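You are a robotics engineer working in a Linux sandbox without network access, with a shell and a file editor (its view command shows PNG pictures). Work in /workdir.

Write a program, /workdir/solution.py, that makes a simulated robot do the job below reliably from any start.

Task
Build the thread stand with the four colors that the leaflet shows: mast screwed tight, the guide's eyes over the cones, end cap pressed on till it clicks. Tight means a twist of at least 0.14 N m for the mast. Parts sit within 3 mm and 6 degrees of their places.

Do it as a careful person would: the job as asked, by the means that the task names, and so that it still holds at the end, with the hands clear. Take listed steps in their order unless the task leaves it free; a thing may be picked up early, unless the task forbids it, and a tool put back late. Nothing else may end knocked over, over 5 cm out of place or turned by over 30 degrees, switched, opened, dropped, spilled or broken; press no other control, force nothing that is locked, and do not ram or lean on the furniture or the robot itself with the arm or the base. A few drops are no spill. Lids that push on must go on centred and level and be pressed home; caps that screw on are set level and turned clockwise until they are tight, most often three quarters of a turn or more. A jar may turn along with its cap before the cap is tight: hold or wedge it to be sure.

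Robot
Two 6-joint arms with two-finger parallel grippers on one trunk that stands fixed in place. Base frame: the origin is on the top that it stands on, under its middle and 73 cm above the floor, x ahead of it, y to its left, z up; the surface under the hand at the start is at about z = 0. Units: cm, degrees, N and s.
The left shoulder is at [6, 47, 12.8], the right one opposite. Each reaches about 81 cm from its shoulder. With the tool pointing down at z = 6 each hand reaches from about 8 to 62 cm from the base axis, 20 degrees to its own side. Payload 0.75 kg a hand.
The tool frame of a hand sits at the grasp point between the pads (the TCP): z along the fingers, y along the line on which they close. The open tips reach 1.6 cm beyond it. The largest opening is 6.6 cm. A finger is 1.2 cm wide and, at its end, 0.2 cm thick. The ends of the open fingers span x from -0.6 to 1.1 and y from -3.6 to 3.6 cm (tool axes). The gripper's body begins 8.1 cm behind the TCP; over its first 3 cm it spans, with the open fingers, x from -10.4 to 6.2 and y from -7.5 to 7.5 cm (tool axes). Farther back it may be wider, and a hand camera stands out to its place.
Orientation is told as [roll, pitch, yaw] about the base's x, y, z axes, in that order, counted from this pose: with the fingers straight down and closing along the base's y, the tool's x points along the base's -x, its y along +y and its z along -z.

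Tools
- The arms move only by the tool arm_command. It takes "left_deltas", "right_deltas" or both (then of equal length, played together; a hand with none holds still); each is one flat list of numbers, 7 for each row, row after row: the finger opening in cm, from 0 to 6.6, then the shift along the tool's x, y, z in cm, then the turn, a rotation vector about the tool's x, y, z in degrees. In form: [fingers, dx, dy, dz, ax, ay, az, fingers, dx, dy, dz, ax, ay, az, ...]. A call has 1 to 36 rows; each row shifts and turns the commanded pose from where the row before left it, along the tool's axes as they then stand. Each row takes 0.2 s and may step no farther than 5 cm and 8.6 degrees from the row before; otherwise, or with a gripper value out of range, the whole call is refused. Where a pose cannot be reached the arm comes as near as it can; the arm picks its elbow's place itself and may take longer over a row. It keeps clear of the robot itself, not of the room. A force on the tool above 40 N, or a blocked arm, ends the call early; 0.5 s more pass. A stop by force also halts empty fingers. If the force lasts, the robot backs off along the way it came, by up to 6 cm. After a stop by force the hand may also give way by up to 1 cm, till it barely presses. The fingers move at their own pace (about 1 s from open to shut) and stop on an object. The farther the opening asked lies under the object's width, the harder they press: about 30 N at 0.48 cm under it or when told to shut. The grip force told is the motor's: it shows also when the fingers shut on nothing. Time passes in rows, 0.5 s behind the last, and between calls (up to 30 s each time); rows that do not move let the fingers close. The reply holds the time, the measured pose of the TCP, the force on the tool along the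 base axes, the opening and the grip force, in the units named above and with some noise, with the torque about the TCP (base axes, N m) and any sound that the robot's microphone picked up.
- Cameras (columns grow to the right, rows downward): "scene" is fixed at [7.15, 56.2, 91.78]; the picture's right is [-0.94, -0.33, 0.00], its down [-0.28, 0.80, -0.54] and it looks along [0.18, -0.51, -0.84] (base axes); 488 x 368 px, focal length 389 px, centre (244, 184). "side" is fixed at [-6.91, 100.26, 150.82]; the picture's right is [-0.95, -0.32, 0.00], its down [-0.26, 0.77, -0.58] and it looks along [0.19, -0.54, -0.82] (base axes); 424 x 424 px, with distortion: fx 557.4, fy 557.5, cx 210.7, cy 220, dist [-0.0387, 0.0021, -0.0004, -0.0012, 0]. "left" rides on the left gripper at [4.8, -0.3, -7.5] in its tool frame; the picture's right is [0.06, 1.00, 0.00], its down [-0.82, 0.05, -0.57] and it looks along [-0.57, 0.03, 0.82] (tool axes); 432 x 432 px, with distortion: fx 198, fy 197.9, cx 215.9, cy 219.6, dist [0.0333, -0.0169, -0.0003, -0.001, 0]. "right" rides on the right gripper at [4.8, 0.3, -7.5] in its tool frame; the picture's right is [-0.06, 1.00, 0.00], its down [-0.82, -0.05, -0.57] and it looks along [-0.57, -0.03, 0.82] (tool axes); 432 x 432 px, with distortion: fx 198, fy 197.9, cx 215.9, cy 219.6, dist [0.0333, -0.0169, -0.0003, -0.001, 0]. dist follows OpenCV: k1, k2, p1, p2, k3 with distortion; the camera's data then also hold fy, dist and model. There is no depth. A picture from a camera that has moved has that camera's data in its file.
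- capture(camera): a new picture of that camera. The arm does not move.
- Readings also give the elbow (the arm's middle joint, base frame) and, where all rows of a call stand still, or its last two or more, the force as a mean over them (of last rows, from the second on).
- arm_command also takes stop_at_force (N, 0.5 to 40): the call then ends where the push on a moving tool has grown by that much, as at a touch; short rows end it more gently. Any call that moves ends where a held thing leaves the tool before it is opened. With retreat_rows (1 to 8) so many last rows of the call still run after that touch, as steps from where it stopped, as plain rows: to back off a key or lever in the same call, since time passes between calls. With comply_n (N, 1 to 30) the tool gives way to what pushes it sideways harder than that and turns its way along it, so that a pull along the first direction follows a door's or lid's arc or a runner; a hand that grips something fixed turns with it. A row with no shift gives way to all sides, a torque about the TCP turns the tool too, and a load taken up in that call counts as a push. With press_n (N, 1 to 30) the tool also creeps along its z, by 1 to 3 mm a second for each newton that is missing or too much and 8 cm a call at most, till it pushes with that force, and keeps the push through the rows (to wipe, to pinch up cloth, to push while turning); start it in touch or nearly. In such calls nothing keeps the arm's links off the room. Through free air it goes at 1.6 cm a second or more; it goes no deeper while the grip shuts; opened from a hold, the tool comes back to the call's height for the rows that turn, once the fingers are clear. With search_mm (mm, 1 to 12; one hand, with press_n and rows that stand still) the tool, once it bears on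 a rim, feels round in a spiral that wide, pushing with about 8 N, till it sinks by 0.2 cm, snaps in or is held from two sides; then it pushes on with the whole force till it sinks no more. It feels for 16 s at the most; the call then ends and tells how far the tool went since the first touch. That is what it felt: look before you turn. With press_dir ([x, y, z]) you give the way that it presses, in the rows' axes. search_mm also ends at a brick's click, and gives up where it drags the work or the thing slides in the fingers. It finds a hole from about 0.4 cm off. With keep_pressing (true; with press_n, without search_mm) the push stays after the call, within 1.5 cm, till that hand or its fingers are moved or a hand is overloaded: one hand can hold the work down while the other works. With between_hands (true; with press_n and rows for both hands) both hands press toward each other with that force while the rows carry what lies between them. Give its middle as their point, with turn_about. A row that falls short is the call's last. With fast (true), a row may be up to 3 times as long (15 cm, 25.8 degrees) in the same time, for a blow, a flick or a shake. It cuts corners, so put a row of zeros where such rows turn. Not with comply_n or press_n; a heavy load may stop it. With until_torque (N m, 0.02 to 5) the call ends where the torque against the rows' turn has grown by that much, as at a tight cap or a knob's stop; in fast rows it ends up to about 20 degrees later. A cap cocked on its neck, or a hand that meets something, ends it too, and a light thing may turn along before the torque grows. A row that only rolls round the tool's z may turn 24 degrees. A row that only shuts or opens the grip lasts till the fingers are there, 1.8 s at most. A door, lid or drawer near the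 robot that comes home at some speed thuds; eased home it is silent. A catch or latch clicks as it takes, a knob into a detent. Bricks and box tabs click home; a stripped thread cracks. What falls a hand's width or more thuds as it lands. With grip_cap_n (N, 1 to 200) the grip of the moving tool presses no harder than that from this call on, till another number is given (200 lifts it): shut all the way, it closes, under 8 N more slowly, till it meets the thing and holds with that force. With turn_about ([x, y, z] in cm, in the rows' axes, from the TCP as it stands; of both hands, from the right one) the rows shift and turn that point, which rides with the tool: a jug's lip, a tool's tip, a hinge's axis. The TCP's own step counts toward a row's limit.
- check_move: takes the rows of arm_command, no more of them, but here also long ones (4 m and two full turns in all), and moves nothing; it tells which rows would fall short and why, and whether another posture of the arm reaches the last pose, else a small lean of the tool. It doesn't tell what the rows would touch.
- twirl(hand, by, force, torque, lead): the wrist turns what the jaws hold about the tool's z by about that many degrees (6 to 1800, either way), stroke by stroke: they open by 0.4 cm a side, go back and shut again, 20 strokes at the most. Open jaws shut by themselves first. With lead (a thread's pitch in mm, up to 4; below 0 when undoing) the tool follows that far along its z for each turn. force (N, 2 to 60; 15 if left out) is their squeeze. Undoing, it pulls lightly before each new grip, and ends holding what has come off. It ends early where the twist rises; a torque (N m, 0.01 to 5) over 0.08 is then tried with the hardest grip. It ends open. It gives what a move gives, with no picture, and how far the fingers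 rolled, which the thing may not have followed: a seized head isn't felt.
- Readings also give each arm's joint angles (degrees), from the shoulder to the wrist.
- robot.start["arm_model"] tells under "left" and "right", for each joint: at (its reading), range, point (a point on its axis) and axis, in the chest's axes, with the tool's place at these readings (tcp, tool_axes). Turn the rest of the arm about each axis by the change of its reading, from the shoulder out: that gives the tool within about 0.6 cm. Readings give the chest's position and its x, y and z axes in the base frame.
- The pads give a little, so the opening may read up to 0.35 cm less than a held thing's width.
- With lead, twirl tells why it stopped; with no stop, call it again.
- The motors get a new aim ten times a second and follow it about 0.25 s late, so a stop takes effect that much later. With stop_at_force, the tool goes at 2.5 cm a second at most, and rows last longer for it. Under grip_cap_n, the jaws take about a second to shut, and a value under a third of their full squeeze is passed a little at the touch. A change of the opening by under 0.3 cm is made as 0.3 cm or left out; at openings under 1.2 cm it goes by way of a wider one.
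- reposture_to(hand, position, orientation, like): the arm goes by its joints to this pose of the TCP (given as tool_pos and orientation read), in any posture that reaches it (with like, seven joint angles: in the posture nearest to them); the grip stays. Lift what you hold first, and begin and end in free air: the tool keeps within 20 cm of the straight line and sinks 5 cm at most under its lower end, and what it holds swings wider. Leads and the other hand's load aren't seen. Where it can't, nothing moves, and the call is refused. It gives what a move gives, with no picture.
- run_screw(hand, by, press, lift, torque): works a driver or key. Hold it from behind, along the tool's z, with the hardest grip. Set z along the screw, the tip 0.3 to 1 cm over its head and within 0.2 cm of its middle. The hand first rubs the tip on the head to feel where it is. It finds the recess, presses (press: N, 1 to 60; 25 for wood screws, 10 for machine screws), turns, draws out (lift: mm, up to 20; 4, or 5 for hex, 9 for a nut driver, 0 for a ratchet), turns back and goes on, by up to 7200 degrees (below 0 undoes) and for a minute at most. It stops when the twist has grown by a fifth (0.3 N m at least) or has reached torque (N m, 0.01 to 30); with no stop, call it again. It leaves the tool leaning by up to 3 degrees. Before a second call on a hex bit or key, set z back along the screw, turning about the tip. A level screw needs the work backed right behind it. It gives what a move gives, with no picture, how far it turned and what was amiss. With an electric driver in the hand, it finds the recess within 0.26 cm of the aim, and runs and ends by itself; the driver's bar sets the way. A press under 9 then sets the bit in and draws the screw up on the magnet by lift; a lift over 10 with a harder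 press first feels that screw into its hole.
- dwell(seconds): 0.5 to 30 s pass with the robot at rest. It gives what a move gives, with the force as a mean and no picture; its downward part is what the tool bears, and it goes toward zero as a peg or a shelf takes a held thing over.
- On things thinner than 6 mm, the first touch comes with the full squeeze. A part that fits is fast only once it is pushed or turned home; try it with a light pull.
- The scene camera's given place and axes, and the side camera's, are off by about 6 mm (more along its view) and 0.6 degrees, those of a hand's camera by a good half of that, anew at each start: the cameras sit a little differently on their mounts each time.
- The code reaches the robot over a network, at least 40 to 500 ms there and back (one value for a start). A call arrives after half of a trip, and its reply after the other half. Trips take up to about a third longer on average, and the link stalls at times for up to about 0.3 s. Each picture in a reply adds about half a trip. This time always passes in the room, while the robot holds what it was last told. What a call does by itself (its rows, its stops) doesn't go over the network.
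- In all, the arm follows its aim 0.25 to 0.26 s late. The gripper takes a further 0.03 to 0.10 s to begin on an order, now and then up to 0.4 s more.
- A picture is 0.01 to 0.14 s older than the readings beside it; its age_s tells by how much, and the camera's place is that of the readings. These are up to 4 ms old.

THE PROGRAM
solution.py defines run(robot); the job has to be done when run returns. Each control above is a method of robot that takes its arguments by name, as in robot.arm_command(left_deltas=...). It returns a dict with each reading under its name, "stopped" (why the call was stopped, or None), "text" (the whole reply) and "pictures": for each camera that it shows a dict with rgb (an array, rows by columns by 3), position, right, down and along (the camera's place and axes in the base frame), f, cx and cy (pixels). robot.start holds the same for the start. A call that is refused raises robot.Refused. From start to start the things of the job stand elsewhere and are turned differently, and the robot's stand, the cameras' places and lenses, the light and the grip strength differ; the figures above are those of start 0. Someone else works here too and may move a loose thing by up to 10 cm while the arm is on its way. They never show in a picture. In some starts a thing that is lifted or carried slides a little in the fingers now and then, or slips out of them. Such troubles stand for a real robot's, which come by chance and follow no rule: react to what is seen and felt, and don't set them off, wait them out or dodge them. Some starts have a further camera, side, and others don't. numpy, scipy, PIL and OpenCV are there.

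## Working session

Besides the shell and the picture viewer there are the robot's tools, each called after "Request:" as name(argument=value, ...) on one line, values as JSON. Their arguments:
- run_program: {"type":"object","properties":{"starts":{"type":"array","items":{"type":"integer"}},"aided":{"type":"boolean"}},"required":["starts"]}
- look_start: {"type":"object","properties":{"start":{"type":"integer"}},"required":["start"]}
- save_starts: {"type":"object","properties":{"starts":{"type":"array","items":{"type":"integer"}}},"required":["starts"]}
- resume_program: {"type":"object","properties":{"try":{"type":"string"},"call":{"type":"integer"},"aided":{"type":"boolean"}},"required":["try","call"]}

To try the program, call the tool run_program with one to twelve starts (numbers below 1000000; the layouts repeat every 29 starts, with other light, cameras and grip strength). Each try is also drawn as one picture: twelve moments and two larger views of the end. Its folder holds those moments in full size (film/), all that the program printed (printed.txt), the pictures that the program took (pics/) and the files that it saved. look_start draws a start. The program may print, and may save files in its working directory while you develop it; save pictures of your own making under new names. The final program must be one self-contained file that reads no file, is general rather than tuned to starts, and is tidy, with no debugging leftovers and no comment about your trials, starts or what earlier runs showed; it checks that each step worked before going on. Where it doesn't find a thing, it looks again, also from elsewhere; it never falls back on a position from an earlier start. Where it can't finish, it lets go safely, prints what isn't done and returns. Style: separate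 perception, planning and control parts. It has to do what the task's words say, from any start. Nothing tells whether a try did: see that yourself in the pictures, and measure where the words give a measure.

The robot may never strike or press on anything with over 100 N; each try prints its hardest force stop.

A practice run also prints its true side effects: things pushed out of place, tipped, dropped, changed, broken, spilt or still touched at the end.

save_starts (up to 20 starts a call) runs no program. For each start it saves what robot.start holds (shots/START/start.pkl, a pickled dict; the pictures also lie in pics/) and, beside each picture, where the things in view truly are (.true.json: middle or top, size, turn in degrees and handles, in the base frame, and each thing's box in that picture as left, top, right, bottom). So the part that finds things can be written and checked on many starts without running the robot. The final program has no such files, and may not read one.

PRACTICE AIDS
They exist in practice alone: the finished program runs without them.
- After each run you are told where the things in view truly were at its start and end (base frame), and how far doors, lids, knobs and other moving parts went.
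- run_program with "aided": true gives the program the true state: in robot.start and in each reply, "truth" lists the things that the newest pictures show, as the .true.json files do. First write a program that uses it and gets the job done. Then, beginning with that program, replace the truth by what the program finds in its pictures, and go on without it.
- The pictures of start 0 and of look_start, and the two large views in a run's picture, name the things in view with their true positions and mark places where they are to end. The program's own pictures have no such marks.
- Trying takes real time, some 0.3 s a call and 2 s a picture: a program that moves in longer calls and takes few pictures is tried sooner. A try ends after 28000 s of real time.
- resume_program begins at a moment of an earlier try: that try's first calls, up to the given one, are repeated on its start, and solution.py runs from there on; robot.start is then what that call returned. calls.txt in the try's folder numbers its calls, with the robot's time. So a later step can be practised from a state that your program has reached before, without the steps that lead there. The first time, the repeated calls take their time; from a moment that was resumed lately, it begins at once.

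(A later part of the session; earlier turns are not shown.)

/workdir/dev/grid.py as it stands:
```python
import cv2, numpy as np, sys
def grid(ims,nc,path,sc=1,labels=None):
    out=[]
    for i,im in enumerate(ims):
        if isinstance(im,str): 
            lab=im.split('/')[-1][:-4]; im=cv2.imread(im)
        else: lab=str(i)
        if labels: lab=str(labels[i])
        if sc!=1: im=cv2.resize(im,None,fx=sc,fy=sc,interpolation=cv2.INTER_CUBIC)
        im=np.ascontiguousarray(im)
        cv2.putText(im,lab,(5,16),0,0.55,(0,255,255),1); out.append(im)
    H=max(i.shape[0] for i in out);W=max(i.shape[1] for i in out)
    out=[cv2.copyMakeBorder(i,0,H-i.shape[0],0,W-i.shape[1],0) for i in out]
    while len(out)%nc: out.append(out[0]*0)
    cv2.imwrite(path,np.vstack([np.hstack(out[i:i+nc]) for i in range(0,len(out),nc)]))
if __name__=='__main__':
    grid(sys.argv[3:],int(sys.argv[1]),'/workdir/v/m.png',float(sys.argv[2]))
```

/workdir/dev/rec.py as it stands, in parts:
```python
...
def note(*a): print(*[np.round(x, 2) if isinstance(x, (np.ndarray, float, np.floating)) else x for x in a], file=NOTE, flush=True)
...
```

View /workdir/runs/050_start159/film.png

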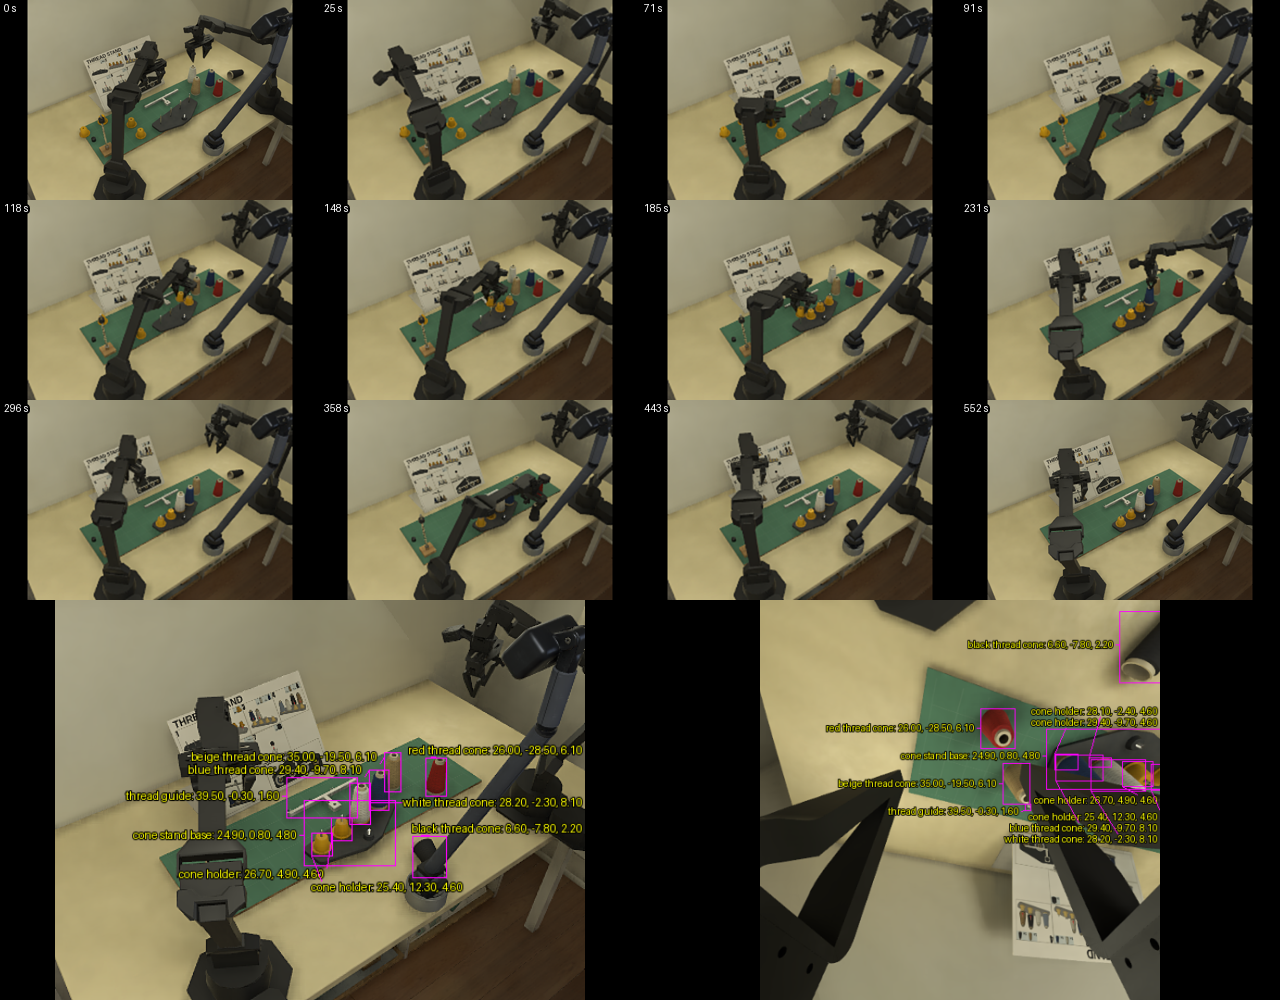

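View /workdir/runs/050_start162/film.png

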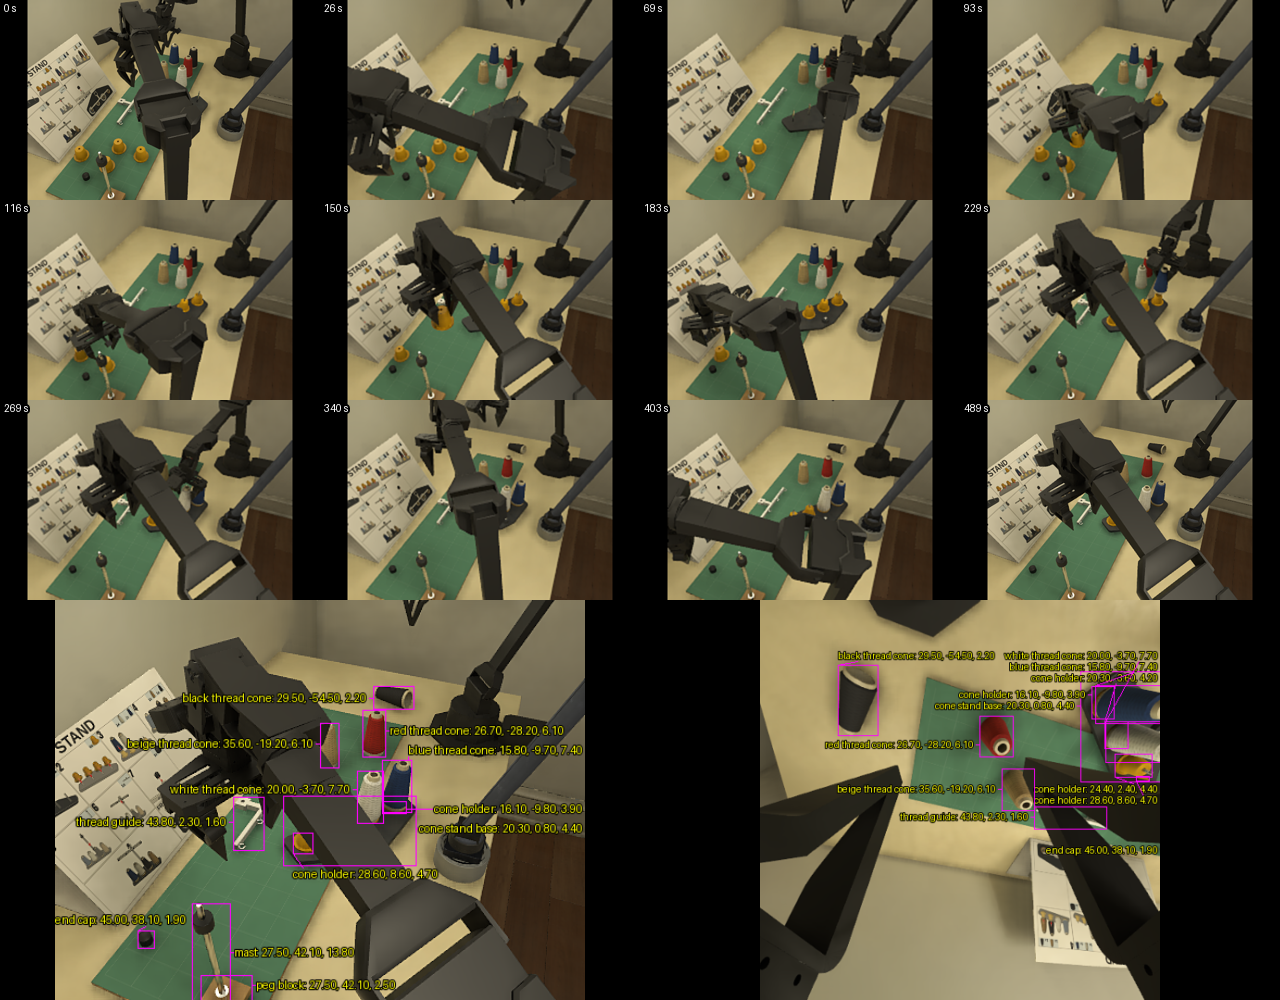

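```bash
cd /workdir && cat dev/S.py | head -40; cat > dev/t110.py <<'EOF'
import glob,re,sys,collections
tot=0
for d in sorted(glob.glob('/workdir/runs/0[2-9]*_start*/note.txt')):
    L=open(d).read().split('\n')
    if not any(l.startswith('STEP 0') for l in L) or not any(l.startswith('CALIB') for l in L): continue
    tot+=1; step=None; last=''
    done=any(l.startswith('ALIGNED') for l in L)
    for i,l in enumerate(L):
        if l.startswith('STEP'): step=l[5:].split(' MB')[0]
        if l.startswith('TROUBLE') and ('left the tool' in l or 'slipped out' in l):
            prev=[x for x in L[max(0,i-8):i] if x.startswith('  #')]
            g=re.findall(r'g\d\.\d\d/(\d+)',' '.join(prev[-2:]))
            z=re.findall(r'n\d+ \[([^\]]*)\]',prev[-1])
            fr=re.findall(r"'(\w+)'",l)
            print(d.split('/')[-2],step,'|',re.findall(r'row \d+',l),[f for f in fr if f not in('outer','send','follow')],g[:1],z[:1],'OK' if done else 'FAIL')
print(tot)
EOF
python3 dev/t110.py
```

```text
import sys,glob,pickle,time; sys.path.insert(0,'/workdir/dev')
for _f in sorted(glob.glob('/workdir/src/*.py')): exec(compile(open(_f).read(),_f,'exec'))
from grid import grid
np.set_printoptions(suppress=True,linewidth=200,precision=2)
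def rpose(st,h): return Pose(st[h+'_tool_pos'],Rotation.from_euler('xyz',st[h+'_orientation'],degrees=True).as_matrix()@TOOL_DOWN)
def probe_views(run):
    L=pickle.load(open(run+'/log.pkl','rb')); st=L[0]['r']; ch={h:Chain(st,h) for h in('left','right')}; V=[]
    for e in L:
        if e['kind']=='cap' and e['c'] in ch:
            h=e['c']; v=View(e['r']['pictures'][h],h,np.array(e['state'][h+'_joint angles'])[Chain.JOINTS],rpose(e['state'],h),e['state'][h+'_opening']); v.balance(np.ones(3)); V.append(v)
    return ch,V

def shot_views(s):
    st=pickle.load(open(f'/workdir/shots/{s}/start.pkl','rb')); ch={h:Chain(st,h) for h in('left','right')}; V=[]
    for h in ch:
        v=View(st['pictures'][h],h,np.array(st[h+'_joint angles'])[Chain.JOINTS],rpose(st,h),st[h+'_opening']); v.balance(np.ones(3)); V.append(v)
    return ch,V
def bgr(v,sc=1,gain=1):
    im=np.clip(v.colour*gain,0,255).astype(np.uint8)[:,:,::-1].copy()
    return im if sc==1 else cv2.resize(im,None,fx=sc,fy=sc,interpolation=cv2.INTER_CUBIC)
def dots(im,uv,col,sc=1):
    for u in np.reshape(uv,(-1,2)):
        x,y=np.round((u+.5)*sc-.5).astype(int)
        if 0<=x<im.shape[1] and 0<=y<im.shape[0]: im[y:y+1+(sc>1.5),x:x+1+(sc>1.5)]=col
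def overlay(v,parts,sc=2,gain=1.3,metal=True):
    im=bgr(v,sc,gain)
    for p in parts:
        P,n=contour(v,[p.pose(x) for x in p.shape.pieces],finger_hulls(v),(),3); dots(im,v.project(P),(255,0,255),sc)
        if metal and p.shape.plain:
            P,n=contour(v,[p.pose(x) for x in p.shape.plain],finger_hulls(v),(),4); dots(im,v.project(P),(255,255,0),sc)
    return im
def zoom(v,parts,at,half=60,n=380,gain=1.3):
    c=v.project(np.array(at,float)); sc=n/2/half
    M=np.array([[sc,0,n/2-c[0]*sc],[0,sc,n/2-c[1]*sc]]); im=cv2.warpAffine(bgr(v,1,gain),M,(n,n),flags=cv2.INTER_CUBIC)
    for p in parts:
        for pcs,h,col in ((p.shape.pieces,p.shape.holes,(255,0,255)),(p.shape.plain,[],(255,255,0))):
            if pcs: P,_=contour(v,[p.pose(x) for x in pcs],finger_hulls(v)); dots(im,(v.project(P)-c)*sc+n/2,col,1)
    return im
SHAPES={s.name:s for s in INVENTORY}
def unstate(l):
023_start0 3 cone holder | ['row 2'] ['survey', 'sweep'] ['0'] ['33.63, -27.91, 32.85'] FAIL
033_start14 4 blue cone | ['row 6'] ['insert', 'travel'] ['33'] ['34.23, -26.0, 23.7'] OK
033_start7 8 mast | ['row 3'] ['screw', 'tighten'] ['20'] ['21.9, -2.81, 23.55'] OK
033_start7 8 mast | ['row 3'] ['screw', 'tighten'] ['20'] ['21.26, -2.64, 23.59'] OK
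033_start7 8 mast | ['row 3'] ['screw', 'tighten'] ['20'] ['21.03, -2.56, 23.22'] OK
034_start11 8 mast | ['row 6'] ['pick', 'slide'] ['23'] ['26.81, 42.05, 25.75'] FAIL
034_start23 8 mast | ['row 5'] ['pick', 'slide'] ['30'] ['27.65, 51.6, 25.73'] FAIL
034_start23 8 mast | ['row 5'] ['park', 'travel'] ['30'] ['16.44, 21.06, 31.57'] FAIL
039_start117 8 mast | ['row 19'] ['do', 'screw'] ['10'] ['21.68, 5.24, 24.65'] OK
039_start119 1 cone holder | ['row 6'] ['pick', 'slide'] ['25'] ['25.99, 19.83, 7.92'] OK
039_start119 3 cone holder | ['row 1'] ['insert', 'travel'] ['0'] ['43.17, 32.31, 8.42'] OK
039_start119 8 mast | ['row 5'] ['insert', 'aim', 'slide'] ['25'] ['30.67, 0.94, 24.96'] OK
039_start119 9 thread guide | ['row 6'] ['pick', 'slide'] ['25'] ['42.81, -2.59, 7.0'] OK
039_start120 8 mast | ['row 6'] ['pick', 'slide'] ['27'] ['27.24, 42.5, 25.95'] OK
040_start119 5 white cone | ['row 7'] ['insert', 'travel'] ['25'] ['27.91, -13.81, 21.41'] OK
040_start130 8 mast | ['row 20'] ['do', 'screw'] ['10'] ['20.78, -1.09, 25.05'] OK
043_start135 9 thread guide | ['row 6'] ['pick', 'slide'] ['30'] ['36.64, 3.15, 6.39'] OK
048_start145 8 mast | ['row 3'] ['screw', 'tighten'] ['21'] ['15.97, 2.72, 22.3'] OK
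048_start146 7 beige cone | ['row 8'] ['put_down', 'travel'] ['32'] ['35.81, -9.8, 12.83'] OK
048_start149 1 cone holder | ['row 6'] ['pick', 'slide'] ['21'] ['26.7, 24.65, 7.85'] OK
048_start156 8 mast | ['row 6'] ['pick', 'slide'] ['33'] ['27.04, 41.98, 25.91'] OK
050_start159 6 black cone | ['row 5'] ['insert', 'travel'] ['33'] ['15.53, -4.66, 20.44'] FAIL
050_start162 6 black cone | ['row 9'] ['insert', 'travel'] ['32'] ['33.01, -30.01, 24.11'] FAIL
050_start165 2 cone holder | ['row 1'] ['feel', 'nudge'] ['26'] ['27.29, -1.5, 10.69'] OK
050_start165 2 cone holder | ['row 1'] ['run', 'persist', 'recover'] ['20'] ['27.29, -1.5, 10.69'] OK
050_start165 9 thread guide | ['row 6'] ['pick', 'slide'] ['26'] ['44.21, 5.03, 6.93'] OK
050_start169 4 blue cone | ['row 9'] ['insert', 'travel'] ['33'] ['42.89, -11.03, 18.3'] OK
116
```

```bash
cd /workdir && cat src/20_models.py src/50_find.py
```

```text
# ======================================================================================
# What the parts and the hands look like (cm, each in its own frame, z up from its foot)
# ======================================================================================
def ring(radius, z, x=0.0, y=0.0, count=40):
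    angles = np.arange(count) * 2 * np.pi / count
    return np.stack([x + radius * np.cos(angles), y + radius * np.sin(angles), np.full(count, z)], 1)


def lathe(*profile, x=0.0, y=0.0):
    """Points of a convex body of revolution, from (radius, z) pairs."""
    return np.vstack([ring(radius, z, x, y) for radius, z in profile])


def block(xs, ys, zs):
    return np.array(list(itertools.product(xs, ys, zs)), float)


def surface(pieces):
    """Points spread over convex pieces, under a centimetre apart."""
    points = []
    for piece in pieces:
        for triangle in piece[ConvexHull(piece).simplices]:
            n = int(np.ptp(triangle, axis=0).max() / 0.5) + 1
            a, b = np.triu_indices(n + 1)
            points.append(np.stack([a, b - a, n - b], 1) @ triangle / n)
    points = np.vstack(points)
    return points[np.unique(np.round(points / 0.8), axis=0, return_index=True)[1]]


class Shape:
    """Convex pieces whose outline shows in some materials, and holes (rim, the way it faces).
    `plain` pieces have no colour of their own, at most telling `rims`; `shiny` ones show part of their
    outline; `bulk` only takes up room. `rests` are the tilts at which the thing can lie on level ground."""

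    def __init__(self, name, pieces, materials=(), holes=(), plain=(), rims=(), shiny=(), bulk=(), rests=(0,), spins=False):
        self.name, self.pieces, self.materials, self.plain = name, list(pieces), tuple(materials), [*plain, *shiny]
        self.holes, self.rims, self.shiny, self.rests, self.spins = list(holes), list(rims), list(shiny), rests, spins
        self.solids = self.pieces + self.plain + list(bulk)
        self.corners = np.vstack(self.solids)
        self.middle = (self.corners.min(0) + self.corners.max(0)) / 2

    def faces(self):
        return [np.unique(ConvexHull(piece).equations.round(3), axis=0) for piece in self.solids]

    def cloud(self):
        return surface(self.solids)

    def skin(self):
        """Points on the coloured surface."""
        return surface(self.pieces)

    def distances(self, points, coloured=False):
        """For each point, a lower bound of its distance; negative inside."""
        faces = self.faces[:len(self.pieces)] if coloured else self.faces
        return np.min([(face[:, :3] @ points.T + face[:, 3:]).max(0) for face in faces], axis=0)

    def distance(self, points):
        """The least of these distances, up to 6 cm."""
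        near = ((points > self.corners.min(0) - 6) & (points < self.corners.max(0) + 6)).all(1)
        return self.distances(points[near]).min(initial=6.0)


FINGER_SECTIONS = [(1.6, -0.65, 0.65, 0.25), (-1.5, -0.95, 1.2, 1.3), (-4.5, -1.5, 1.9, 2.8), (-8.1, -2.0, 2.4, 4.2)]
FULL_OPENING = 6.6
PAD = block((-0.6, 0.0, 0.6), (0.0,), np.arange(-1.6, 1.7, 0.4))


@functools.lru_cache(maxsize=None)
def finger_shape(opening):
    """The two fingers and their carriages in the tool's frame."""
    blade = np.vstack([block((x0, x1), (0.0, thick), (z,)) for z, x0, x1, thick in FINGER_SECTIONS])
    carriage = block((-1.0, 2.95), (1.3, 3.1), (-8.1, -5.0))
    return Shape("fingers", [(piece + [0, opening / 2, 0]) * [1, side, 1] for piece in (blade, carriage) for side in (-1, 1)])


HAND_BODY = Shape("hand", [block((-3.5, 3.5), (-7.5, 7.5), (-12.5, -8.1)),
                           block((-10.5, 0.0), (-2.8, 2.8), (-14.0, -8.1)),
                           block((0.0, 6.3), (-2.5, 2.5), (-11.0, -7.0)),
                           block((-3.8, 3.8), (-3.8, 3.8), (-23.0, -12.0))])
TRUNK = Shape("trunk", [lathe((6.0, 0.0), (6.0, 4.0)), lathe((4.0, 4.0), (3.0, 13.0), (1.0, 40.0))])
ARM_FOOT = lathe(*((8.3, z) for z in (-11, -8, -5, -2, 1)))  # points that a hand must keep off, from its shoulder

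PLATE_TOP = 1.5
PINS = np.array([(u, -2.55, PLATE_TOP) for u in (-11.25, -3.75, 3.75, 11.25)])
PIN_LENGTH = 6.3
BOSS = np.array([0.0, 3.75, 2.5])
STUD_LENGTH = 1.7
PLAIN_PATCHES = BOSS + [(-4.0, -1.05, 0), (4.0, -1.05, 0), (0, -3.15, 0), (0, 4.55, 0)]
PLATE_CORNERS = [(13.65, -4.55), (13.65, -0.05), (2.73, 4.52)]
PLATE = np.vstack([lathe((1.35, 0.5), (1.35, PLATE_TOP), x=side * x, y=y) for x, y in PLATE_CORNERS for side in (-1, 1)])
BASE = Shape("base", [PLATE, lathe((1.3, PLATE_TOP), (1.3, BOSS[2]), y=BOSS[1])], ("slate", "black"),
             plain=[lathe((0.4, BOSS[2]), (0.4, BOSS[2] + STUD_LENGTH), y=BOSS[1])],
             shiny=[lathe((0.29, 0.0), (0.29, PIN_LENGTH - 0.25), (0.2, PIN_LENGTH)) + pin for pin in PINS],
             bulk=[block((-12, 12), (-4, 0), (0, 0.5))])

HOLDER_FLANGE = 0.4
HOLDER = Shape("cone holder", [lathe((2.64, 0.0), (2.64, HOLDER_FLANGE)),
                               lathe((2.05, HOLDER_FLANGE), (1.63, 3.55), (1.37, 4.1))],
               ("yellow",), [(ring(0.32, 4.1), UP), (ring(0.32, 0.0), -UP)], rests=(0, 108, 180), spins=True)

THREAD_COLOURS = ("blue", "white", "black", "beige", "red")
CONES = {colour: Shape(colour + " cone", [lathe((2.8, 1.03), (1.86, 9.8))], (colour,), [(ring(0.69, 11.0), UP)],
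                       plain=[lathe((2.3, 0.0), (2.2, 1.03)), lathe((1.31, 9.8), (1.19, 11.0))],
                       rests=(0, 96), spins=True) for colour in THREAD_COLOURS}

SOCKET_HEIGHT, COLLAR = 1.9, (18.25, 19.95)
MAST_LENGTH = 22.5
MAST_STARTED, MAST_SEATED = 0.84, 0.3  # its foot over the boss, at the thread's start and end
MAST = Shape("mast", [lathe((1.25, COLLAR[0]), (1.25, COLLAR[1]))], ("black", "slate"),
             plain=[lathe((0.9, 0.0), (0.9, SOCKET_HEIGHT)), lathe((0.45, SOCKET_HEIGHT), (0.45, COLLAR[0])),
                    lathe((0.4, COLLAR[1]), (0.4, MAST_LENGTH))],
             rims=[(ring(0.9, SOCKET_HEIGHT), UP), (ring(1.27, COLLAR[1] - 0.02), UP)], spins=True)
PEG_BLOCK_TOP = 1.6
PEG_BLOCK = Shape("peg block", [block((-3.0, 3.0), (-3.0, 3.0), (PEG_BLOCK_TOP - 0.01, PEG_BLOCK_TOP))], ("beige",),
                  bulk=[block((-3.0, 3.0), (-3.0, 3.0), (0.0, PEG_BLOCK_TOP))])

HUB_HEIGHT = 1.4
GUIDE = Shape("thread guide",
              [block((-1.3, 1.3), (-1.3, 1.3), (0.0, HUB_HEIGHT)), block((-0.6, 0.6), (-4.9, 0.0), (0.1, 1.3)),
               np.vstack([block((-11.95, 11.95), (-5.4, -4.4), (0.1, 1.3)), block((-11.95, 11.95), (-5.3, -4.5), (0.0, 1.4))])],
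              ("white", "slate"), [(ring(0.46, HUB_HEIGHT), UP)],
              plain=[lathe((0.7, 1.1), (0.7, 1.3), x=x, y=y - BOSS[1]) for x, y, _ in PINS])

CAP_HEIGHT = 2.0
CAP = Shape("end cap", [lathe((1.1, 0.0), (1.1, 1.65), (0.75, 1.86), (0.2, CAP_HEIGHT))], ("black", "slate"),
            rests=(0, 90, 180), spins=True)


def on_leaflet(spots, lift=0.0):
    """Points of the leaning sheet, from (right, up) places on it."""
    right, up = np.moveaxis(np.asarray(spots, float), -1, 0)
    return np.stack([0.5 * up - lift, -right, 0.866 * up], -1)


# The leaflet is known by its two dark drawings of the base. Each cone is drawn in its step and
# in the finished stand, in the order of PINS; bare paper lies beside each drawing.
LEAFLET_PLATES = [[(1.33, 1.85), (1.33, 5.6), (8.3, 8.53), (11.78, 8.53), (18.7, 5.6), (18.7, 1.85)],
                  [(-19.63, 22.0), (-18.9, 23.1), (-13.85, 23.15), (-10.66, 21.83), (-10.66, 21.1), (-11.3, 20.46)]]
LEAFLET = Shape("leaflet", [np.vstack([on_leaflet(plate), on_leaflet(plate, 0.02)]) for plate in LEAFLET_PLATES],
                ("black", "slate"),
                bulk=[np.vstack([block((0.0, 19.8), (-21, 21), (0.0,)), on_leaflet([(-21, 30.6), (21, 30.6)])])])
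LEAFLET_CONES = [[(1.99, 24.05), (-12.87, 4.7)], [(3.97, 23.76), (-11.05, 4.4)],
                 [(16.12, 24.05), (-9.24, 4.07)], [(18.2, 23.65), (-7.48, 3.8)]]
LEAFLET_PAPER = [[(6.5, 24.0), (-15.0, 5.0)], [(6.5, 24.0), (-11.5, 7.2)],
                 [(13.0, 25.8), (-7.5, 7.0)], [(13.0, 25.8), (-5.0, 4.5)]]


class Part:
    """A thing in the room: its shape, where it is believed to be and, once fitted, its seat on the base."""

    def __init__(self, shape, pose):
        self.shape, self.pose, self.seat = shape, pose, None
        self.doubted = self.screwed = False
        self.unseen = 0  # looks in a row that did not show it in the fingers

    @property
    def middle(self):
        return self.pose(self.shape.middle)
# ======================================================================================
# Perception: finding things
# ======================================================================================
def ground_height(board, points):
    """Height of the board or the table under each point."""
    return BOARD_TOP * (np.abs(board.local(points)[..., :2]) < BOARD_HALF + 0.3).all(-1)


def clear_pixels(view, others=()):
    """Which pixels show neither the fingers nor one of these parts."""
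    mask = np.ones(view.size[::-1], np.uint8)
    for corners, _ in blockers(view, others):
        sides = np.linspace(corners, np.roll(corners, -1, 0), 8, axis=1).reshape(-1, 2) / view.focal[0]
        outline = view.project(view.pose(np.c_[sides, np.ones(len(sides))]))
        cv2.fillPoly(mask, [np.round(outline).astype(np.int32)], 0)
    return grow(mask, -4)


class MaterialMap:
    """For a grid of places at any height: how well the pictures agree that a material is there."""
    STEP = 0.7

    def __init__(self, views, low, high, others=()):
        self.views, self.clear = views, [clear_pixels(view, others) for view in views]
        self.grid = np.stack(np.meshgrid(*(np.arange(a, b, self.STEP) for a, b in zip(low, high)), indexing="ij"), -1)
        self.pixels, self.maps = {}, {}

    def _sights(self, z):
        if z not in self.pixels:
            points = np.dstack([self.grid, np.full(self.grid.shape[:2], z)]).reshape(-1, 3)
            self.pixels[z] = []
            for view, clear in zip(self.views, self.clear):
                uv = view.project(points)
                u, v = np.clip(np.round(uv), 0, view.size - 1).astype(np.int16).T
                far = np.linalg.norm(points - view.pose.p, axis=-1)
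                weight = view.inside(uv) * clear[v, u] * np.clip(1.6 - far / 45, 0, 1)
                seen = weight > 0
                self.pixels[z].append((seen, v[seen], u[seen], weight[seen].astype(np.float32)))
        return self.pixels[z]

    def level(self, materials, z):
        key = (materials, round(z / self.STEP) * self.STEP)
        if key not in self.maps:
            votes, voters = np.zeros((2, self.grid[..., 0].size), np.float32)
            for view, (seen, v, u, weight) in zip(self.views, self._sights(key[1])):
                votes[seen] += view.share(*materials)[v, u] * weight
                voters[seen] += weight
            self.maps[key] = (votes / (voters + 0.15)).reshape(self.grid.shape[:2])
        return self.maps[key]

    def match(self, materials, points):
        """For each place of the grid, the mean agreement at these points when shifted there."""
        total = np.zeros(self.grid.shape[:2], np.float32)
        for x, y, z in points:
            shift = np.array([[1, 0, -y / self.STEP], [0, 1, -x / self.STEP]])
            total += cv2.warpAffine(self.level(materials, z), shift, total.shape[::-1], flags=cv2.INTER_NEAREST)
        return total / len(points)


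def rest_poses(shape):
    """The ways in which a shape can lie on level ground, with its middle over the origin."""
    for tilt in shape.rests:
        for yaw in [0] if shape.spins and tilt % 180 == 0 else range(0, 360, 20 if shape.spins else 6):
            turn = rot(UP * yaw) @ rot([0, tilt, 0])
            yield Pose(-np.r_[(turn @ shape.middle)[:2], (shape.corners @ turn[2]).min()], turn)


def guesses(chart, shape, floor):
    """The places of a shape, the likeliest first, each with its likeliest pose for each way to rest."""
    skin = shape.skin[::len(shape.skin) // 70 + 1]
    poses, scores = list(rest_poses(shape)), []
    for pose in poses:
        points = pose(skin)
        around = np.vstack([points + 1.6 * way for way in np.vstack([ring(1.0, 0.0, count=6), UP])])
        around = around[shape.distances(pose.local(around), coloured=True) > 1.1]
        around = around[::len(around) // 40 + 1]
        score = np.zeros(floor.shape)
        for z in np.unique(floor[np.isfinite(floor)]):
            agreement = chart.match(shape.materials, points + UP * z) - 0.6 * chart.match(shape.materials, around + UP * z)
            score[floor == z] = agreement[floor == z]
        scores.append(score)
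    scores = np.array(scores)
    kinds = np.array([(round(pose.tilt), heading(pose.R[:, 1])) for pose in poses])
    while scores.max() > 0.1:
        place = np.unravel_index(scores.argmax(), scores.shape)[1:]
        near = np.linalg.norm(chart.grid - chart.grid[place], axis=-1) < 3.5
        local, options = scores[:, near], []
        while local.max() > 0.55 * scores.max():
            k, i = np.unravel_index(local.argmax(), local.shape)
            options.append(poses[k].shifted(np.r_[chart.grid[near][i], floor[near][i]]))
            local[(kinds[:, 0] == kinds[k, 0]) & (np.abs(wrap(kinds[:, 1] - kinds[k, 1])) < 70)] = -1
        scores[:, near] = -1
        yield options


def lies_level(shape, pose, board):
    """Whether a thing rests wholly on the board or wholly on the table, in one of its usual ways."""
    corners = pose(shape.corners)
    foot = corners[corners[:, 2] < corners[:, 2].min() + 0.7]
    ground = ground_height(board, np.vstack([foot + way for way in ring(0.4, 0.0, count=4)]))
    return (np.ptp(ground) == 0 and abs(corners[:, 2].min() - ground[0]) < 0.2
            and min(abs(pose.tilt - rest) for rest in shape.rests) < 3)


def rest_spread(shape, pose, board):
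    """How far a resting thing may be from a guessed pose. On level ground it can't tilt or sink."""
    if not lies_level(shape, pose, board):
        tilt = 3 if shape is BASE else 12
        return tilt, tilt, 10, 1.0, 1.0, 0.5
    if 45 < pose.tilt < 135:
        return 0.3, 0.3, 15, 1.0, 1.0, 0.05
    return 0.05, 0.05, 0.05 if shape.spins else 5, 1.0, 1.0, 0.03


def fit_resting(views, shape, guessed, room):
    """The best fit of a loose thing from some guessed poses. On the board's rim it may be tipped outward."""
    fits = []
    for pose in guessed:
        at = room.board.local(pose(shape.middle))[:2]
        outward = room.board.R[:, :2] @ (np.sign(at) * (np.abs(at) > BOARD_HALF - 2.5))
        tipped = shape.spins and outward.any() and not lies_level(shape, pose, room.board)
        for angle in (0, 15, 30) if tipped else (0,):
            start = pose.turned(cross(UP, unit(outward)) * angle, pose(shape.middle))
            fits.append(fit_pose(views, shape, start, rest_spread(shape, start, room.board), room.parts, (8, 5, 3, 2)))
            fits[-1].grade += 0.02 * (pose.tilt < 45)
    return best_fit(fits)


def nearest_views(views, point, count):
    """The views that show a point best."""
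    point = np.asarray(point, float)
    seeing = [view for view in views if not hidden(view, point[None], finger_hulls(view), 0.0)[0]]
    return sorted(seeing, key=lambda view: np.linalg.norm(view.pose.p - point))[:count]


def free_floor(chart, room, shape):
    """For each place of a map, the height at which a thing could lie there; infinite where none can."""
    places = np.dstack([chart.grid, np.zeros(chart.grid.shape[:2])]).reshape(-1, 3)
    floor = ground_height(room.board, places)
    places[:, 2] = floor + 1.0
    if shape is LEAFLET:
        floor[room.board.local(places)[:, 0] < BOARD_HALF[0]] = np.inf
    for foot in room.feet:
        floor[np.linalg.norm((places - foot)[:, :2], axis=1) < 13] = np.inf
    for part in room.parts:
        floor[part.shape.distances(part.pose.local(places)) < (2.0 if part.shape is LEAFLET else 0.7)] = np.inf
    return floor.reshape(chart.grid.shape[:2])


def find_parts(chart, room, shape, count):
    """Fits of up to `count` things of a shape that the room doesn't hold yet, the best first."""
    def is_new(pose):
        return all(flat_distance(pose(shape.middle), fit.pose(shape.middle)) > 3.5 for fit in fits)

    fits = []
    places = (options for options in guesses(chart, shape, free_floor(chart, room, shape)) if is_new(options[0]))
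    for options in itertools.islice(places, count + 8):
        fit = fit_resting(nearest_views(chart.views, options[0](shape.skin.mean(0)), 7), shape, options, room)
        if fit.holds(0.62) and is_new(fit.pose):
            fits.append(fit)
        if sum(fit.share > 0.8 for fit in fits) >= count:
            break
    return sorted(fits, key=lambda fit: -fit.grade)[:count]


def read_colours(views, leaflet, others):
    """The cone colour that the leaflet shows for each pin, or None if the views leave a doubt."""
    patch = np.array(list(itertools.product((-0.15, 0.15), (-0.4, 0.0, 0.4))))
    known = np.log(np.array([MATERIALS[colour][0] for colour in THREAD_COLOURS]) + 10.0)
    costs = []
    for cones, papers in zip(LEAFLET_CONES, LEAFLET_PAPER):
        seen = []
        for cone, paper, view in ((c, p, view) for c, p in zip(cones, papers) for view in views):
            points = leaflet(on_leaflet(np.array([cone, paper])[:, None] + patch))
            uv = view.project(points)
            size = np.linalg.norm(uv[0, 3] - uv[0, 0]) / 0.3
            if size > 2.5 and not hidden(view, points.reshape(-1, 3), blockers(view, others), 6.0).any():
                ink, white = sample(view.colour, uv).mean(1)
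                seen.append((size, np.log(ink / white * PAPER_WHITE + 10)))
        if len(seen) < 2:
            return None
        off = np.median([colour for _, colour in sorted(seen, key=lambda s: -s[0])[:5]], axis=0) - known
        light = off.mean(1, keepdims=True)
        costs.append(np.sum(((off - light) / 0.08) ** 2, 1) + (light[:, 0] / 0.3) ** 2)
    orders = sorted((sum(cost[k] for cost, k in zip(costs, order)), order)
                    for order in itertools.permutations(range(len(THREAD_COLOURS)), len(PINS)))
    return [THREAD_COLOURS[k] for k in orders[0][1]] if orders[1][0] > orders[0][0] + 10 else None
```

```bash
cd /workdir && cat src/10_geometry.py src/40_fit.py
```

```text
# ======================================================================================
# Geometry
# ======================================================================================
UP = np.array([0.0, 0.0, 1.0])
TOOL_DOWN = np.diag([-1.0, 1.0, -1.0])


def unit(v):
    v = np.asarray(v, float)
    return v / np.maximum(np.linalg.norm(v, axis=-1, keepdims=True), 1e-12)


def cross(a, b):
    return a[..., [1, 2, 0]] * b[..., [2, 0, 1]] - a[..., [2, 0, 1]] * b[..., [1, 2, 0]]


def rot(vector):
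    """Rotation matrix of a rotation vector in degrees."""
    return cv2.Rodrigues(np.radians(np.asarray(vector, float)))[0]


def rotvec(matrix):
    """Rotation vector, in degrees, of a rotation matrix."""
    return np.degrees(Rotation.from_matrix(matrix).as_rotvec())


def angle_between(a, b):
    return float(np.degrees(np.arctan2(np.linalg.norm(cross(a, b)), np.dot(a, b))))


def angle_about(axis, a, b):
    """The signed angle from a to b, seen along an axis."""
    return float(np.degrees(np.arctan2(axis @ cross(a, b), a @ b - (a @ axis) * (b @ axis))))


def swing(a, b):
    """The smallest rotation that takes direction a to direction b."""
    axis = cross(unit(a), unit(b))
    if np.linalg.norm(axis) < 1e-9:
        axis = cross(unit(a), unit([0.6, 0.8, 0.1]))
    return rot(unit(axis) * angle_between(a, b))


def heading(v):
    return float(np.degrees(np.arctan2(v[1], v[0])))


def wrap(angle):
    return (angle + 180.0) % 360.0 - 180.0


def flat_distance(a, b):
    return float(np.hypot(a[0] - b[0], a[1] - b[1]))


class Pose:
    """A rigid transform: position p (cm) and axes R (columns)."""

    def __init__(self, p=(0.0, 0.0, 0.0), R=None):
        self.p = np.array(p, float)
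        self.R = np.eye(3) if R is None else np.array(R, float)

    def __matmul__(self, other):
        return Pose(self.p + self.R @ other.p, self.R @ other.R)

    def __call__(self, points):
        return np.asarray(points, float) @ self.R.T + self.p

    def inverse(self):
        return Pose(-self.R.T @ self.p, self.R.T)

    def local(self, points):
        return (np.asarray(points, float) - self.p) @ self.R

    def shifted(self, shift):
        return Pose(self.p + shift, self.R)

    def raised(self, height):
        return Pose(self.p + UP * height, self.R)

    def turned(self, vector, about=None):
        """Turned by a rotation vector (base axes) about a point, by default its own."""
        about = self.p if about is None else about
        turn = rot(vector)
        return Pose(about + turn @ (self.p - about), turn @ self.R)

    def toward(self, other, share):
        return Pose(self.p + share * (other.p - self.p), self.R @ rot(share * rotvec(self.R.T @ other.R)))

    @property
    def axis(self):
        return self.R[:, 2]

    @property
    def tilt(self):
        return angle_between(self.axis, UP)

    @property
    def yaw(self):
        return heading(self.R[:, 0])


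def flat_pose(x, y, z, yaw=0.0):
    return Pose((x, y, z), rot(UP * yaw))


def tool_pose(position, yaw, lean=0.0):
    """Fingers down, leaning by `lean` degrees toward the direction `yaw`."""
    return Pose(position, rot(UP * yaw) @ rot([0.0, -lean, 0.0]) @ TOOL_DOWN)


class Chain:
    """Kinematics of one arm in the frame of its readings."""
    JOINTS = [0, 1, 3, 4, 5, 6]

    def __init__(self, start, hand):
        model = start["arm_model"][hand]
        chest = Pose(start["chest position"], np.array(start["chest axes"]).T)
        self.home = np.array(model["at"])[self.JOINTS]
        self.limits = np.array(model["range"])[self.JOINTS]
        self.points = chest(np.array(model["point"])[self.JOINTS])
        self.axes = unit(np.array(model["axis"])[self.JOINTS] @ chest.R.T)
        u, _, vt = np.linalg.svd(np.array(model["tool_axes"]).T)
        self.tool = chest @ Pose(model["tcp"], u @ vt)
        self.shoulder = self.points[1]
        self.wrist = self.tool.local(self.points[4])

    @staticmethod
    def screws(axes, points, angles):
        """The motion made by turning about each axis in turn, and the axes as it leaves them."""
        R, p = np.eye(3), np.zeros(3)
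        new_axes, new_points = np.empty((6, 3)), np.empty((6, 3))
        for j in range(6):
            new_axes[j], new_points[j] = R @ axes[j], R @ points[j] + p
            turn = rot(axes[j] * angles[j])
            p, R = p + R @ (points[j] - turn @ points[j]), R @ turn
        return Pose(p, R), new_axes, new_points

    def forward(self, q):
        motion, axes, points = self.screws(self.axes, self.points, q - self.home)
        return motion @ self.tool, axes, points

    def inverse(self, pose):
        """Joint angles for a tool pose (elbow up, wrist not flipped), or None if it is too far."""
        waist, lift, bend, twist, pitch, roll = self.axes
        upper, fore = self.points[2] - self.shoulder, self.points[4] - self.points[2]
        goal = pose(self.wrist) - self.shoulder
        cosine = (goal @ goal - upper @ upper - fore @ fore) / (2 * np.sqrt((upper @ upper) * (fore @ fore)))
        if abs(cosine) >= 1:
            return None
        turn = np.zeros(6)
        bent, pitched = angle_about(bend, upper, fore), angle_about(pitch, twist, roll)
        turn[0] = angle_about(waist, upper + fore, goal)
        turn[2] = np.sign(bent) * np.degrees(np.arccos(cosine)) - bent
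        turn[1] = angle_about(lift, upper + rot(bend * turn[2]) @ fore, rot(-waist * turn[0]) @ goal)
        rest = (rot(waist * turn[0]) @ rot(lift * turn[1]) @ rot(bend * turn[2])).T @ pose.R @ self.tool.R.T
        turn[4] = np.sign(pitched) * angle_between(twist, rest @ roll) - pitched
        turn[3] = angle_about(twist, rot(pitch * turn[4]) @ roll, rest @ roll)
        turn[5] = angle_about(roll, pitch, (rot(twist * turn[3]) @ rot(pitch * turn[4])).T @ rest @ pitch)
        return wrap(self.home + turn)

    @staticmethod
    def jacobian(axes, points, point):
        """Turn (degrees) and shift (cm) of a point on the tool for a degree of each joint."""
        return np.vstack([axes.T, np.radians(cross(axes, point - points)).T])
# ======================================================================================
# Perception: fitting shapes to pictures
# ======================================================================================
QUARTER_TURN = np.array([[0.0, -1.0], [1.0, 0.0]])


def before_lens(local, nearest=0.7):
    """The part of a convex piece, in a camera's frame, that lies ahead of it."""
    ahead = local[:, 2] > nearest
    a, b = local[ahead][::len(local) // 200 + 1, None], local[~ahead][::len(local) // 200 + 1]
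    cuts = a + (b - a) * (nearest - a[..., 2:]) / (b[:, 2:] - a[..., 2:])
    return np.vstack([local[ahead], cuts.reshape(-1, 3)])


def hulls_of(view, pieces):
    """Outlines of convex pieces in the undistorted picture: (corners, their points in space)."""
    found = []
    for points in pieces:
        local = before_lens(view.pose.local(points))
        if len(local) >= 3:
            xy = local[:, :2] / local[:, 2:] * view.focal[0]
            order = cv2.convexHull(xy.astype(np.float32), returnPoints=False)[:, 0]
            if len(order) >= 3:
                found.append((xy[order], view.pose(local[order])))
    return found


def covered(xy, corners, margin):
    """Which points lie in a convex outline grown by a margin (pixels)."""
    hit = ((xy > corners.min(0) - margin - 1) & (xy < corners.max(0) + margin + 1)).all(1)
    if hit.any():
        out = unit(np.roll(corners, -1, 0) - corners) @ QUARTER_TURN
        hit[hit] = (xy[hit] @ out.T - np.sum(corners * out, 1)).max(1) < margin
    return hit


def finger_hulls(view):
    if "fingers" not in view.cache:
        view.cache["fingers"] = hulls_of(view, [view.tool(p) for p in finger_shape(round(view.opening, 1)).pieces])
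    return view.cache["fingers"]


def blockers(view, others, target=None):
    """Outlines of the fingers, their load and those other parts that may stand in front of a point."""
    limit = np.inf if target is None else np.linalg.norm(target - view.pose.p)
    pieces = [part.pose(piece) for part in [*others, *view.carried] for piece in part.shape.solids
              if part.shape not in (BASE, PEG_BLOCK, LEAFLET)]
    return finger_hulls(view) + hulls_of(view, [p for p in pieces if np.linalg.norm(p.mean(0) - view.pose.p) < limit])


def look_alike_hulls(view, shape, others):
    """Outlines of the parts against which a shape doesn't stand out."""
    return hulls_of(view, [part.pose(piece) for part in others for piece in part.shape.pieces
                           if part.shape is not LEAFLET and set(shape.materials) & set(part.shape.materials)])


def hidden(view, points, hulls, margin=3.0):
    """Which points lie outside the picture or behind one of these outlines."""
    local = view.pose.local(points)
    xy = local[:, :2] / np.maximum(local[:, 2:], 0.5) * view.focal[0]
    out = ~view.inside(view.project(points), 4)
    for corners, _ in hulls:
        out |= covered(xy, corners, margin)
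    return out


def contour(view, pieces, in_front, masks=(), spacing=2.5, margin=3.0):
    """Points along the joint outline of convex pieces, with their outward normals in the picture.
    What lies behind the outlines `in_front`, or within those of the `masks`, is left out."""
    hulls = hulls_of(view, pieces)
    points, normals = [np.zeros((0, 3))], [np.zeros((0, 2))]
    for hull in hulls:
        corners, space = (np.vstack([loop, loop[:1]]) for loop in hull)
        beyond = (np.abs(corners) > view.size / 2) * np.sign(corners)
        in_sight = ~(beyond[1:] * beyond[:-1] > 0).any(1)
        length = np.r_[0, np.cumsum(np.minimum(np.linalg.norm(np.diff(corners, axis=0), axis=1), 400) * in_sight + 1e-6)]
        count = int(np.clip(length[-1] / spacing, 16, 300))
        at = np.interp((np.arange(count) + 0.5) * length[-1] / count, length, np.arange(len(length)))
        edge = np.minimum(at.astype(int), len(corners) - 2)
        along = space[edge + 1] - space[edge]
        found = space[edge] + along * (at - edge)[:, None]
        normal = unit(view.project(found + 0.01 * unit(along)) - view.project(found)) @ QUARTER_TURN
        keep = ~hidden(view, found, in_front, margin) & (length[-1] > 20)
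        local = view.pose.local(found)
        xy = local[:, :2] / local[:, 2:] * view.focal[0]
        for other, _ in hulls:
            keep &= ~covered(xy + normal, other, 0.0)
        for other, _ in masks:
            keep &= ~covered(xy, other, 1.0)
        points.append(found[keep])
        normals.append(normal[keep])
    return np.vstack(points), np.vstack(normals)


def find_edges(view, uv, normal, inside, reach, faint=False):
    """Along each normal, the colour step that leaves the region `inside`, or any step where there is no
    such region or its edge is faint: (offset, quality)."""
    offsets = np.arange(-reach - 3, reach + 3.01, 0.5)
    tangent = normal @ QUARTER_TURN
    lines = uv[:, None, None] + normal[:, None, None] * offsets[:, None, None] + tangent[:, None, None] * np.array([[-1.0], [0.0], [1.0]])
    colour = ndimage.gaussian_filter1d(sample(view.tone(), lines).mean(2), 1.2, axis=1)
    step = np.linalg.norm(colour[:, 7:-3] - colour[:, 3:-7], axis=2)
    score = np.sqrt(step) * 0.5
    if inside is not None:
        member = sample(inside, lines).mean(2)
        leaving = member[:, :-10] + member[:, 1:-9] - member[:, 10:] - member[:, 9:-1]
        score *= np.maximum(leaving, 0.5 * np.reshape(faint, (-1, 1)))
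    score *= (step >= np.roll(step, 1, 1)) & (step >= np.roll(step, -1, 1))
    score *= 1 / (1 + (offsets[5:-5] / (1.5 * reach)) ** 2)
    shift, strength = peak_offsets(score, offsets[5:-5], step)
    return shift, np.clip(strength / 0.25, 0, 1) ** 2 * view.inside(uv + normal * shift[:, None], 3)


def outlines(view, shape, pose, in_front, alike):
    """The edges that a shape should show: (points, normals, the region that they bound or None, which
    points may be too faint to see). Faint are shiny pieces and what stands before the outlines `alike`."""
    def faces_camera(rim, facing):
        return (pose.R @ facing) @ unit(view.pose.p - pose(rim.mean(0))) > 0.3

    masks = hulls_of(view, [pose(piece) for piece in shape.plain])
    points, normals = contour(view, [pose(piece) for piece in shape.pieces], in_front, masks)
    found = [(points, normals, view.share(*shape.materials), hidden(view, points, alike, 1.0)),
             contour(view, [pose(piece) for piece in shape.shiny], in_front, spacing=1.5) + (None, True)]
    for rim, facing in shape.holes:
        if faces_camera(rim, facing):
            points, normals = contour(view, [pose(rim)], in_front)
            found.append((points, -normals, view.light(), False))
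    for rim, facing in shape.rims:
        if faces_camera(rim, facing) and np.linalg.norm(view.pose.p - pose(rim.mean(0))) > 11:  # closer, it shows double
            over = [pose(piece) for piece in shape.pieces + shape.plain if (piece @ facing).min() > rim[0] @ facing - 0.01]
            found.append(contour(view, [pose(rim)], in_front + hulls_of(view, over), (), 1.0, 1.0) + (None, False))
    return [edges for edges in found if len(edges[0]) >= 6]


class Fit:
    """A fitted pose with the share of the outline that bears it out, how many points that is, a grade
    that also counts how closely they do, and its support: what speaks for it less what speaks against it."""

    def __init__(self, pose, misfits=()):
        misfits = np.r_[misfits, np.inf]
        self.pose, self.share, self.count = pose, np.mean(misfits < 1.0), int(np.sum(misfits < 1.0))
        self.grade = np.mean(1 / (1 + (misfits / 0.7) ** 2))
        self.support = (self.grade - 0.35) * len(misfits)

    def holds(self, share=0.55, count=25):
        return self.share >= share and self.count >= count


def best_fit(fits):
    return max(fits, key=lambda fit: fit.grade)


def fit_pose(views, shape, prior, spread, others=(), reaches=(6, 3, 2), start=None, pivot=(0, 0, 0)):
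    """Moves a shape until its outline lies on the edges in the pictures. `spread` is how far it may stray
    from the prior pose: turn (degrees) about its point `pivot`, and shift (cm), along the base's axes."""
    pose, weights = start or prior, np.array(spread, float) ** -2.0
    target = None if shape is BASE else pose(shape.pieces[0].mean(0))
    obstructions = [(blockers(view, others, target), look_alike_hulls(view, shape, others)) for view in views]
    for reach in reaches:
        slopes, misfits, qualities, faint = [], [], [], []
        for view, (in_front, alike) in zip(views, obstructions):
            for points, normal, inside, excused in outlines(view, shape, pose, in_front, alike):
                uv = view.project(points)
                offset, quality = find_edges(view, uv, normal, inside, reach, excused)
                push = np.stack([np.sum((view.project(points + 0.01 * e) - uv) * normal, 1) for e in np.eye(3)], 1) / 0.01
                slopes.append(np.hstack([np.radians(cross(points - pose(pivot), push)), push]))
                misfits.append(offset)
                qualities.append(quality)
                faint.append(np.broadcast_to(excused, len(points)))
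        if not slopes:
            return Fit(pose)
        slope, misfit, quality = np.vstack(slopes), np.concatenate(misfits), np.concatenate(qualities)
        strayed, step = np.r_[rotvec(pose.R @ prior.R.T), pose(pivot) - prior(pivot)], np.zeros(6)
        for scale in reach * np.array([1.0, 0.6, 0.4, 0.3, 0.25]):
            weight = quality / (1 + ((misfit - slope @ step) / scale) ** 2) ** 2 / max(scale, 1.0) ** 2
            step = np.linalg.solve(slope.T @ (slope * weight[:, None]) + np.diag(weights),
                                   slope.T @ (misfit * weight) - weights * strayed)
        pose = pose.turned(step[:3], pose(pivot)).shifted(step[3:])
    left = np.where(quality > 0.3, np.abs(misfit - slope @ step), np.inf)
    return Fit(pose, left[(left < 1.0) | ~np.concatenate(faint)])
```

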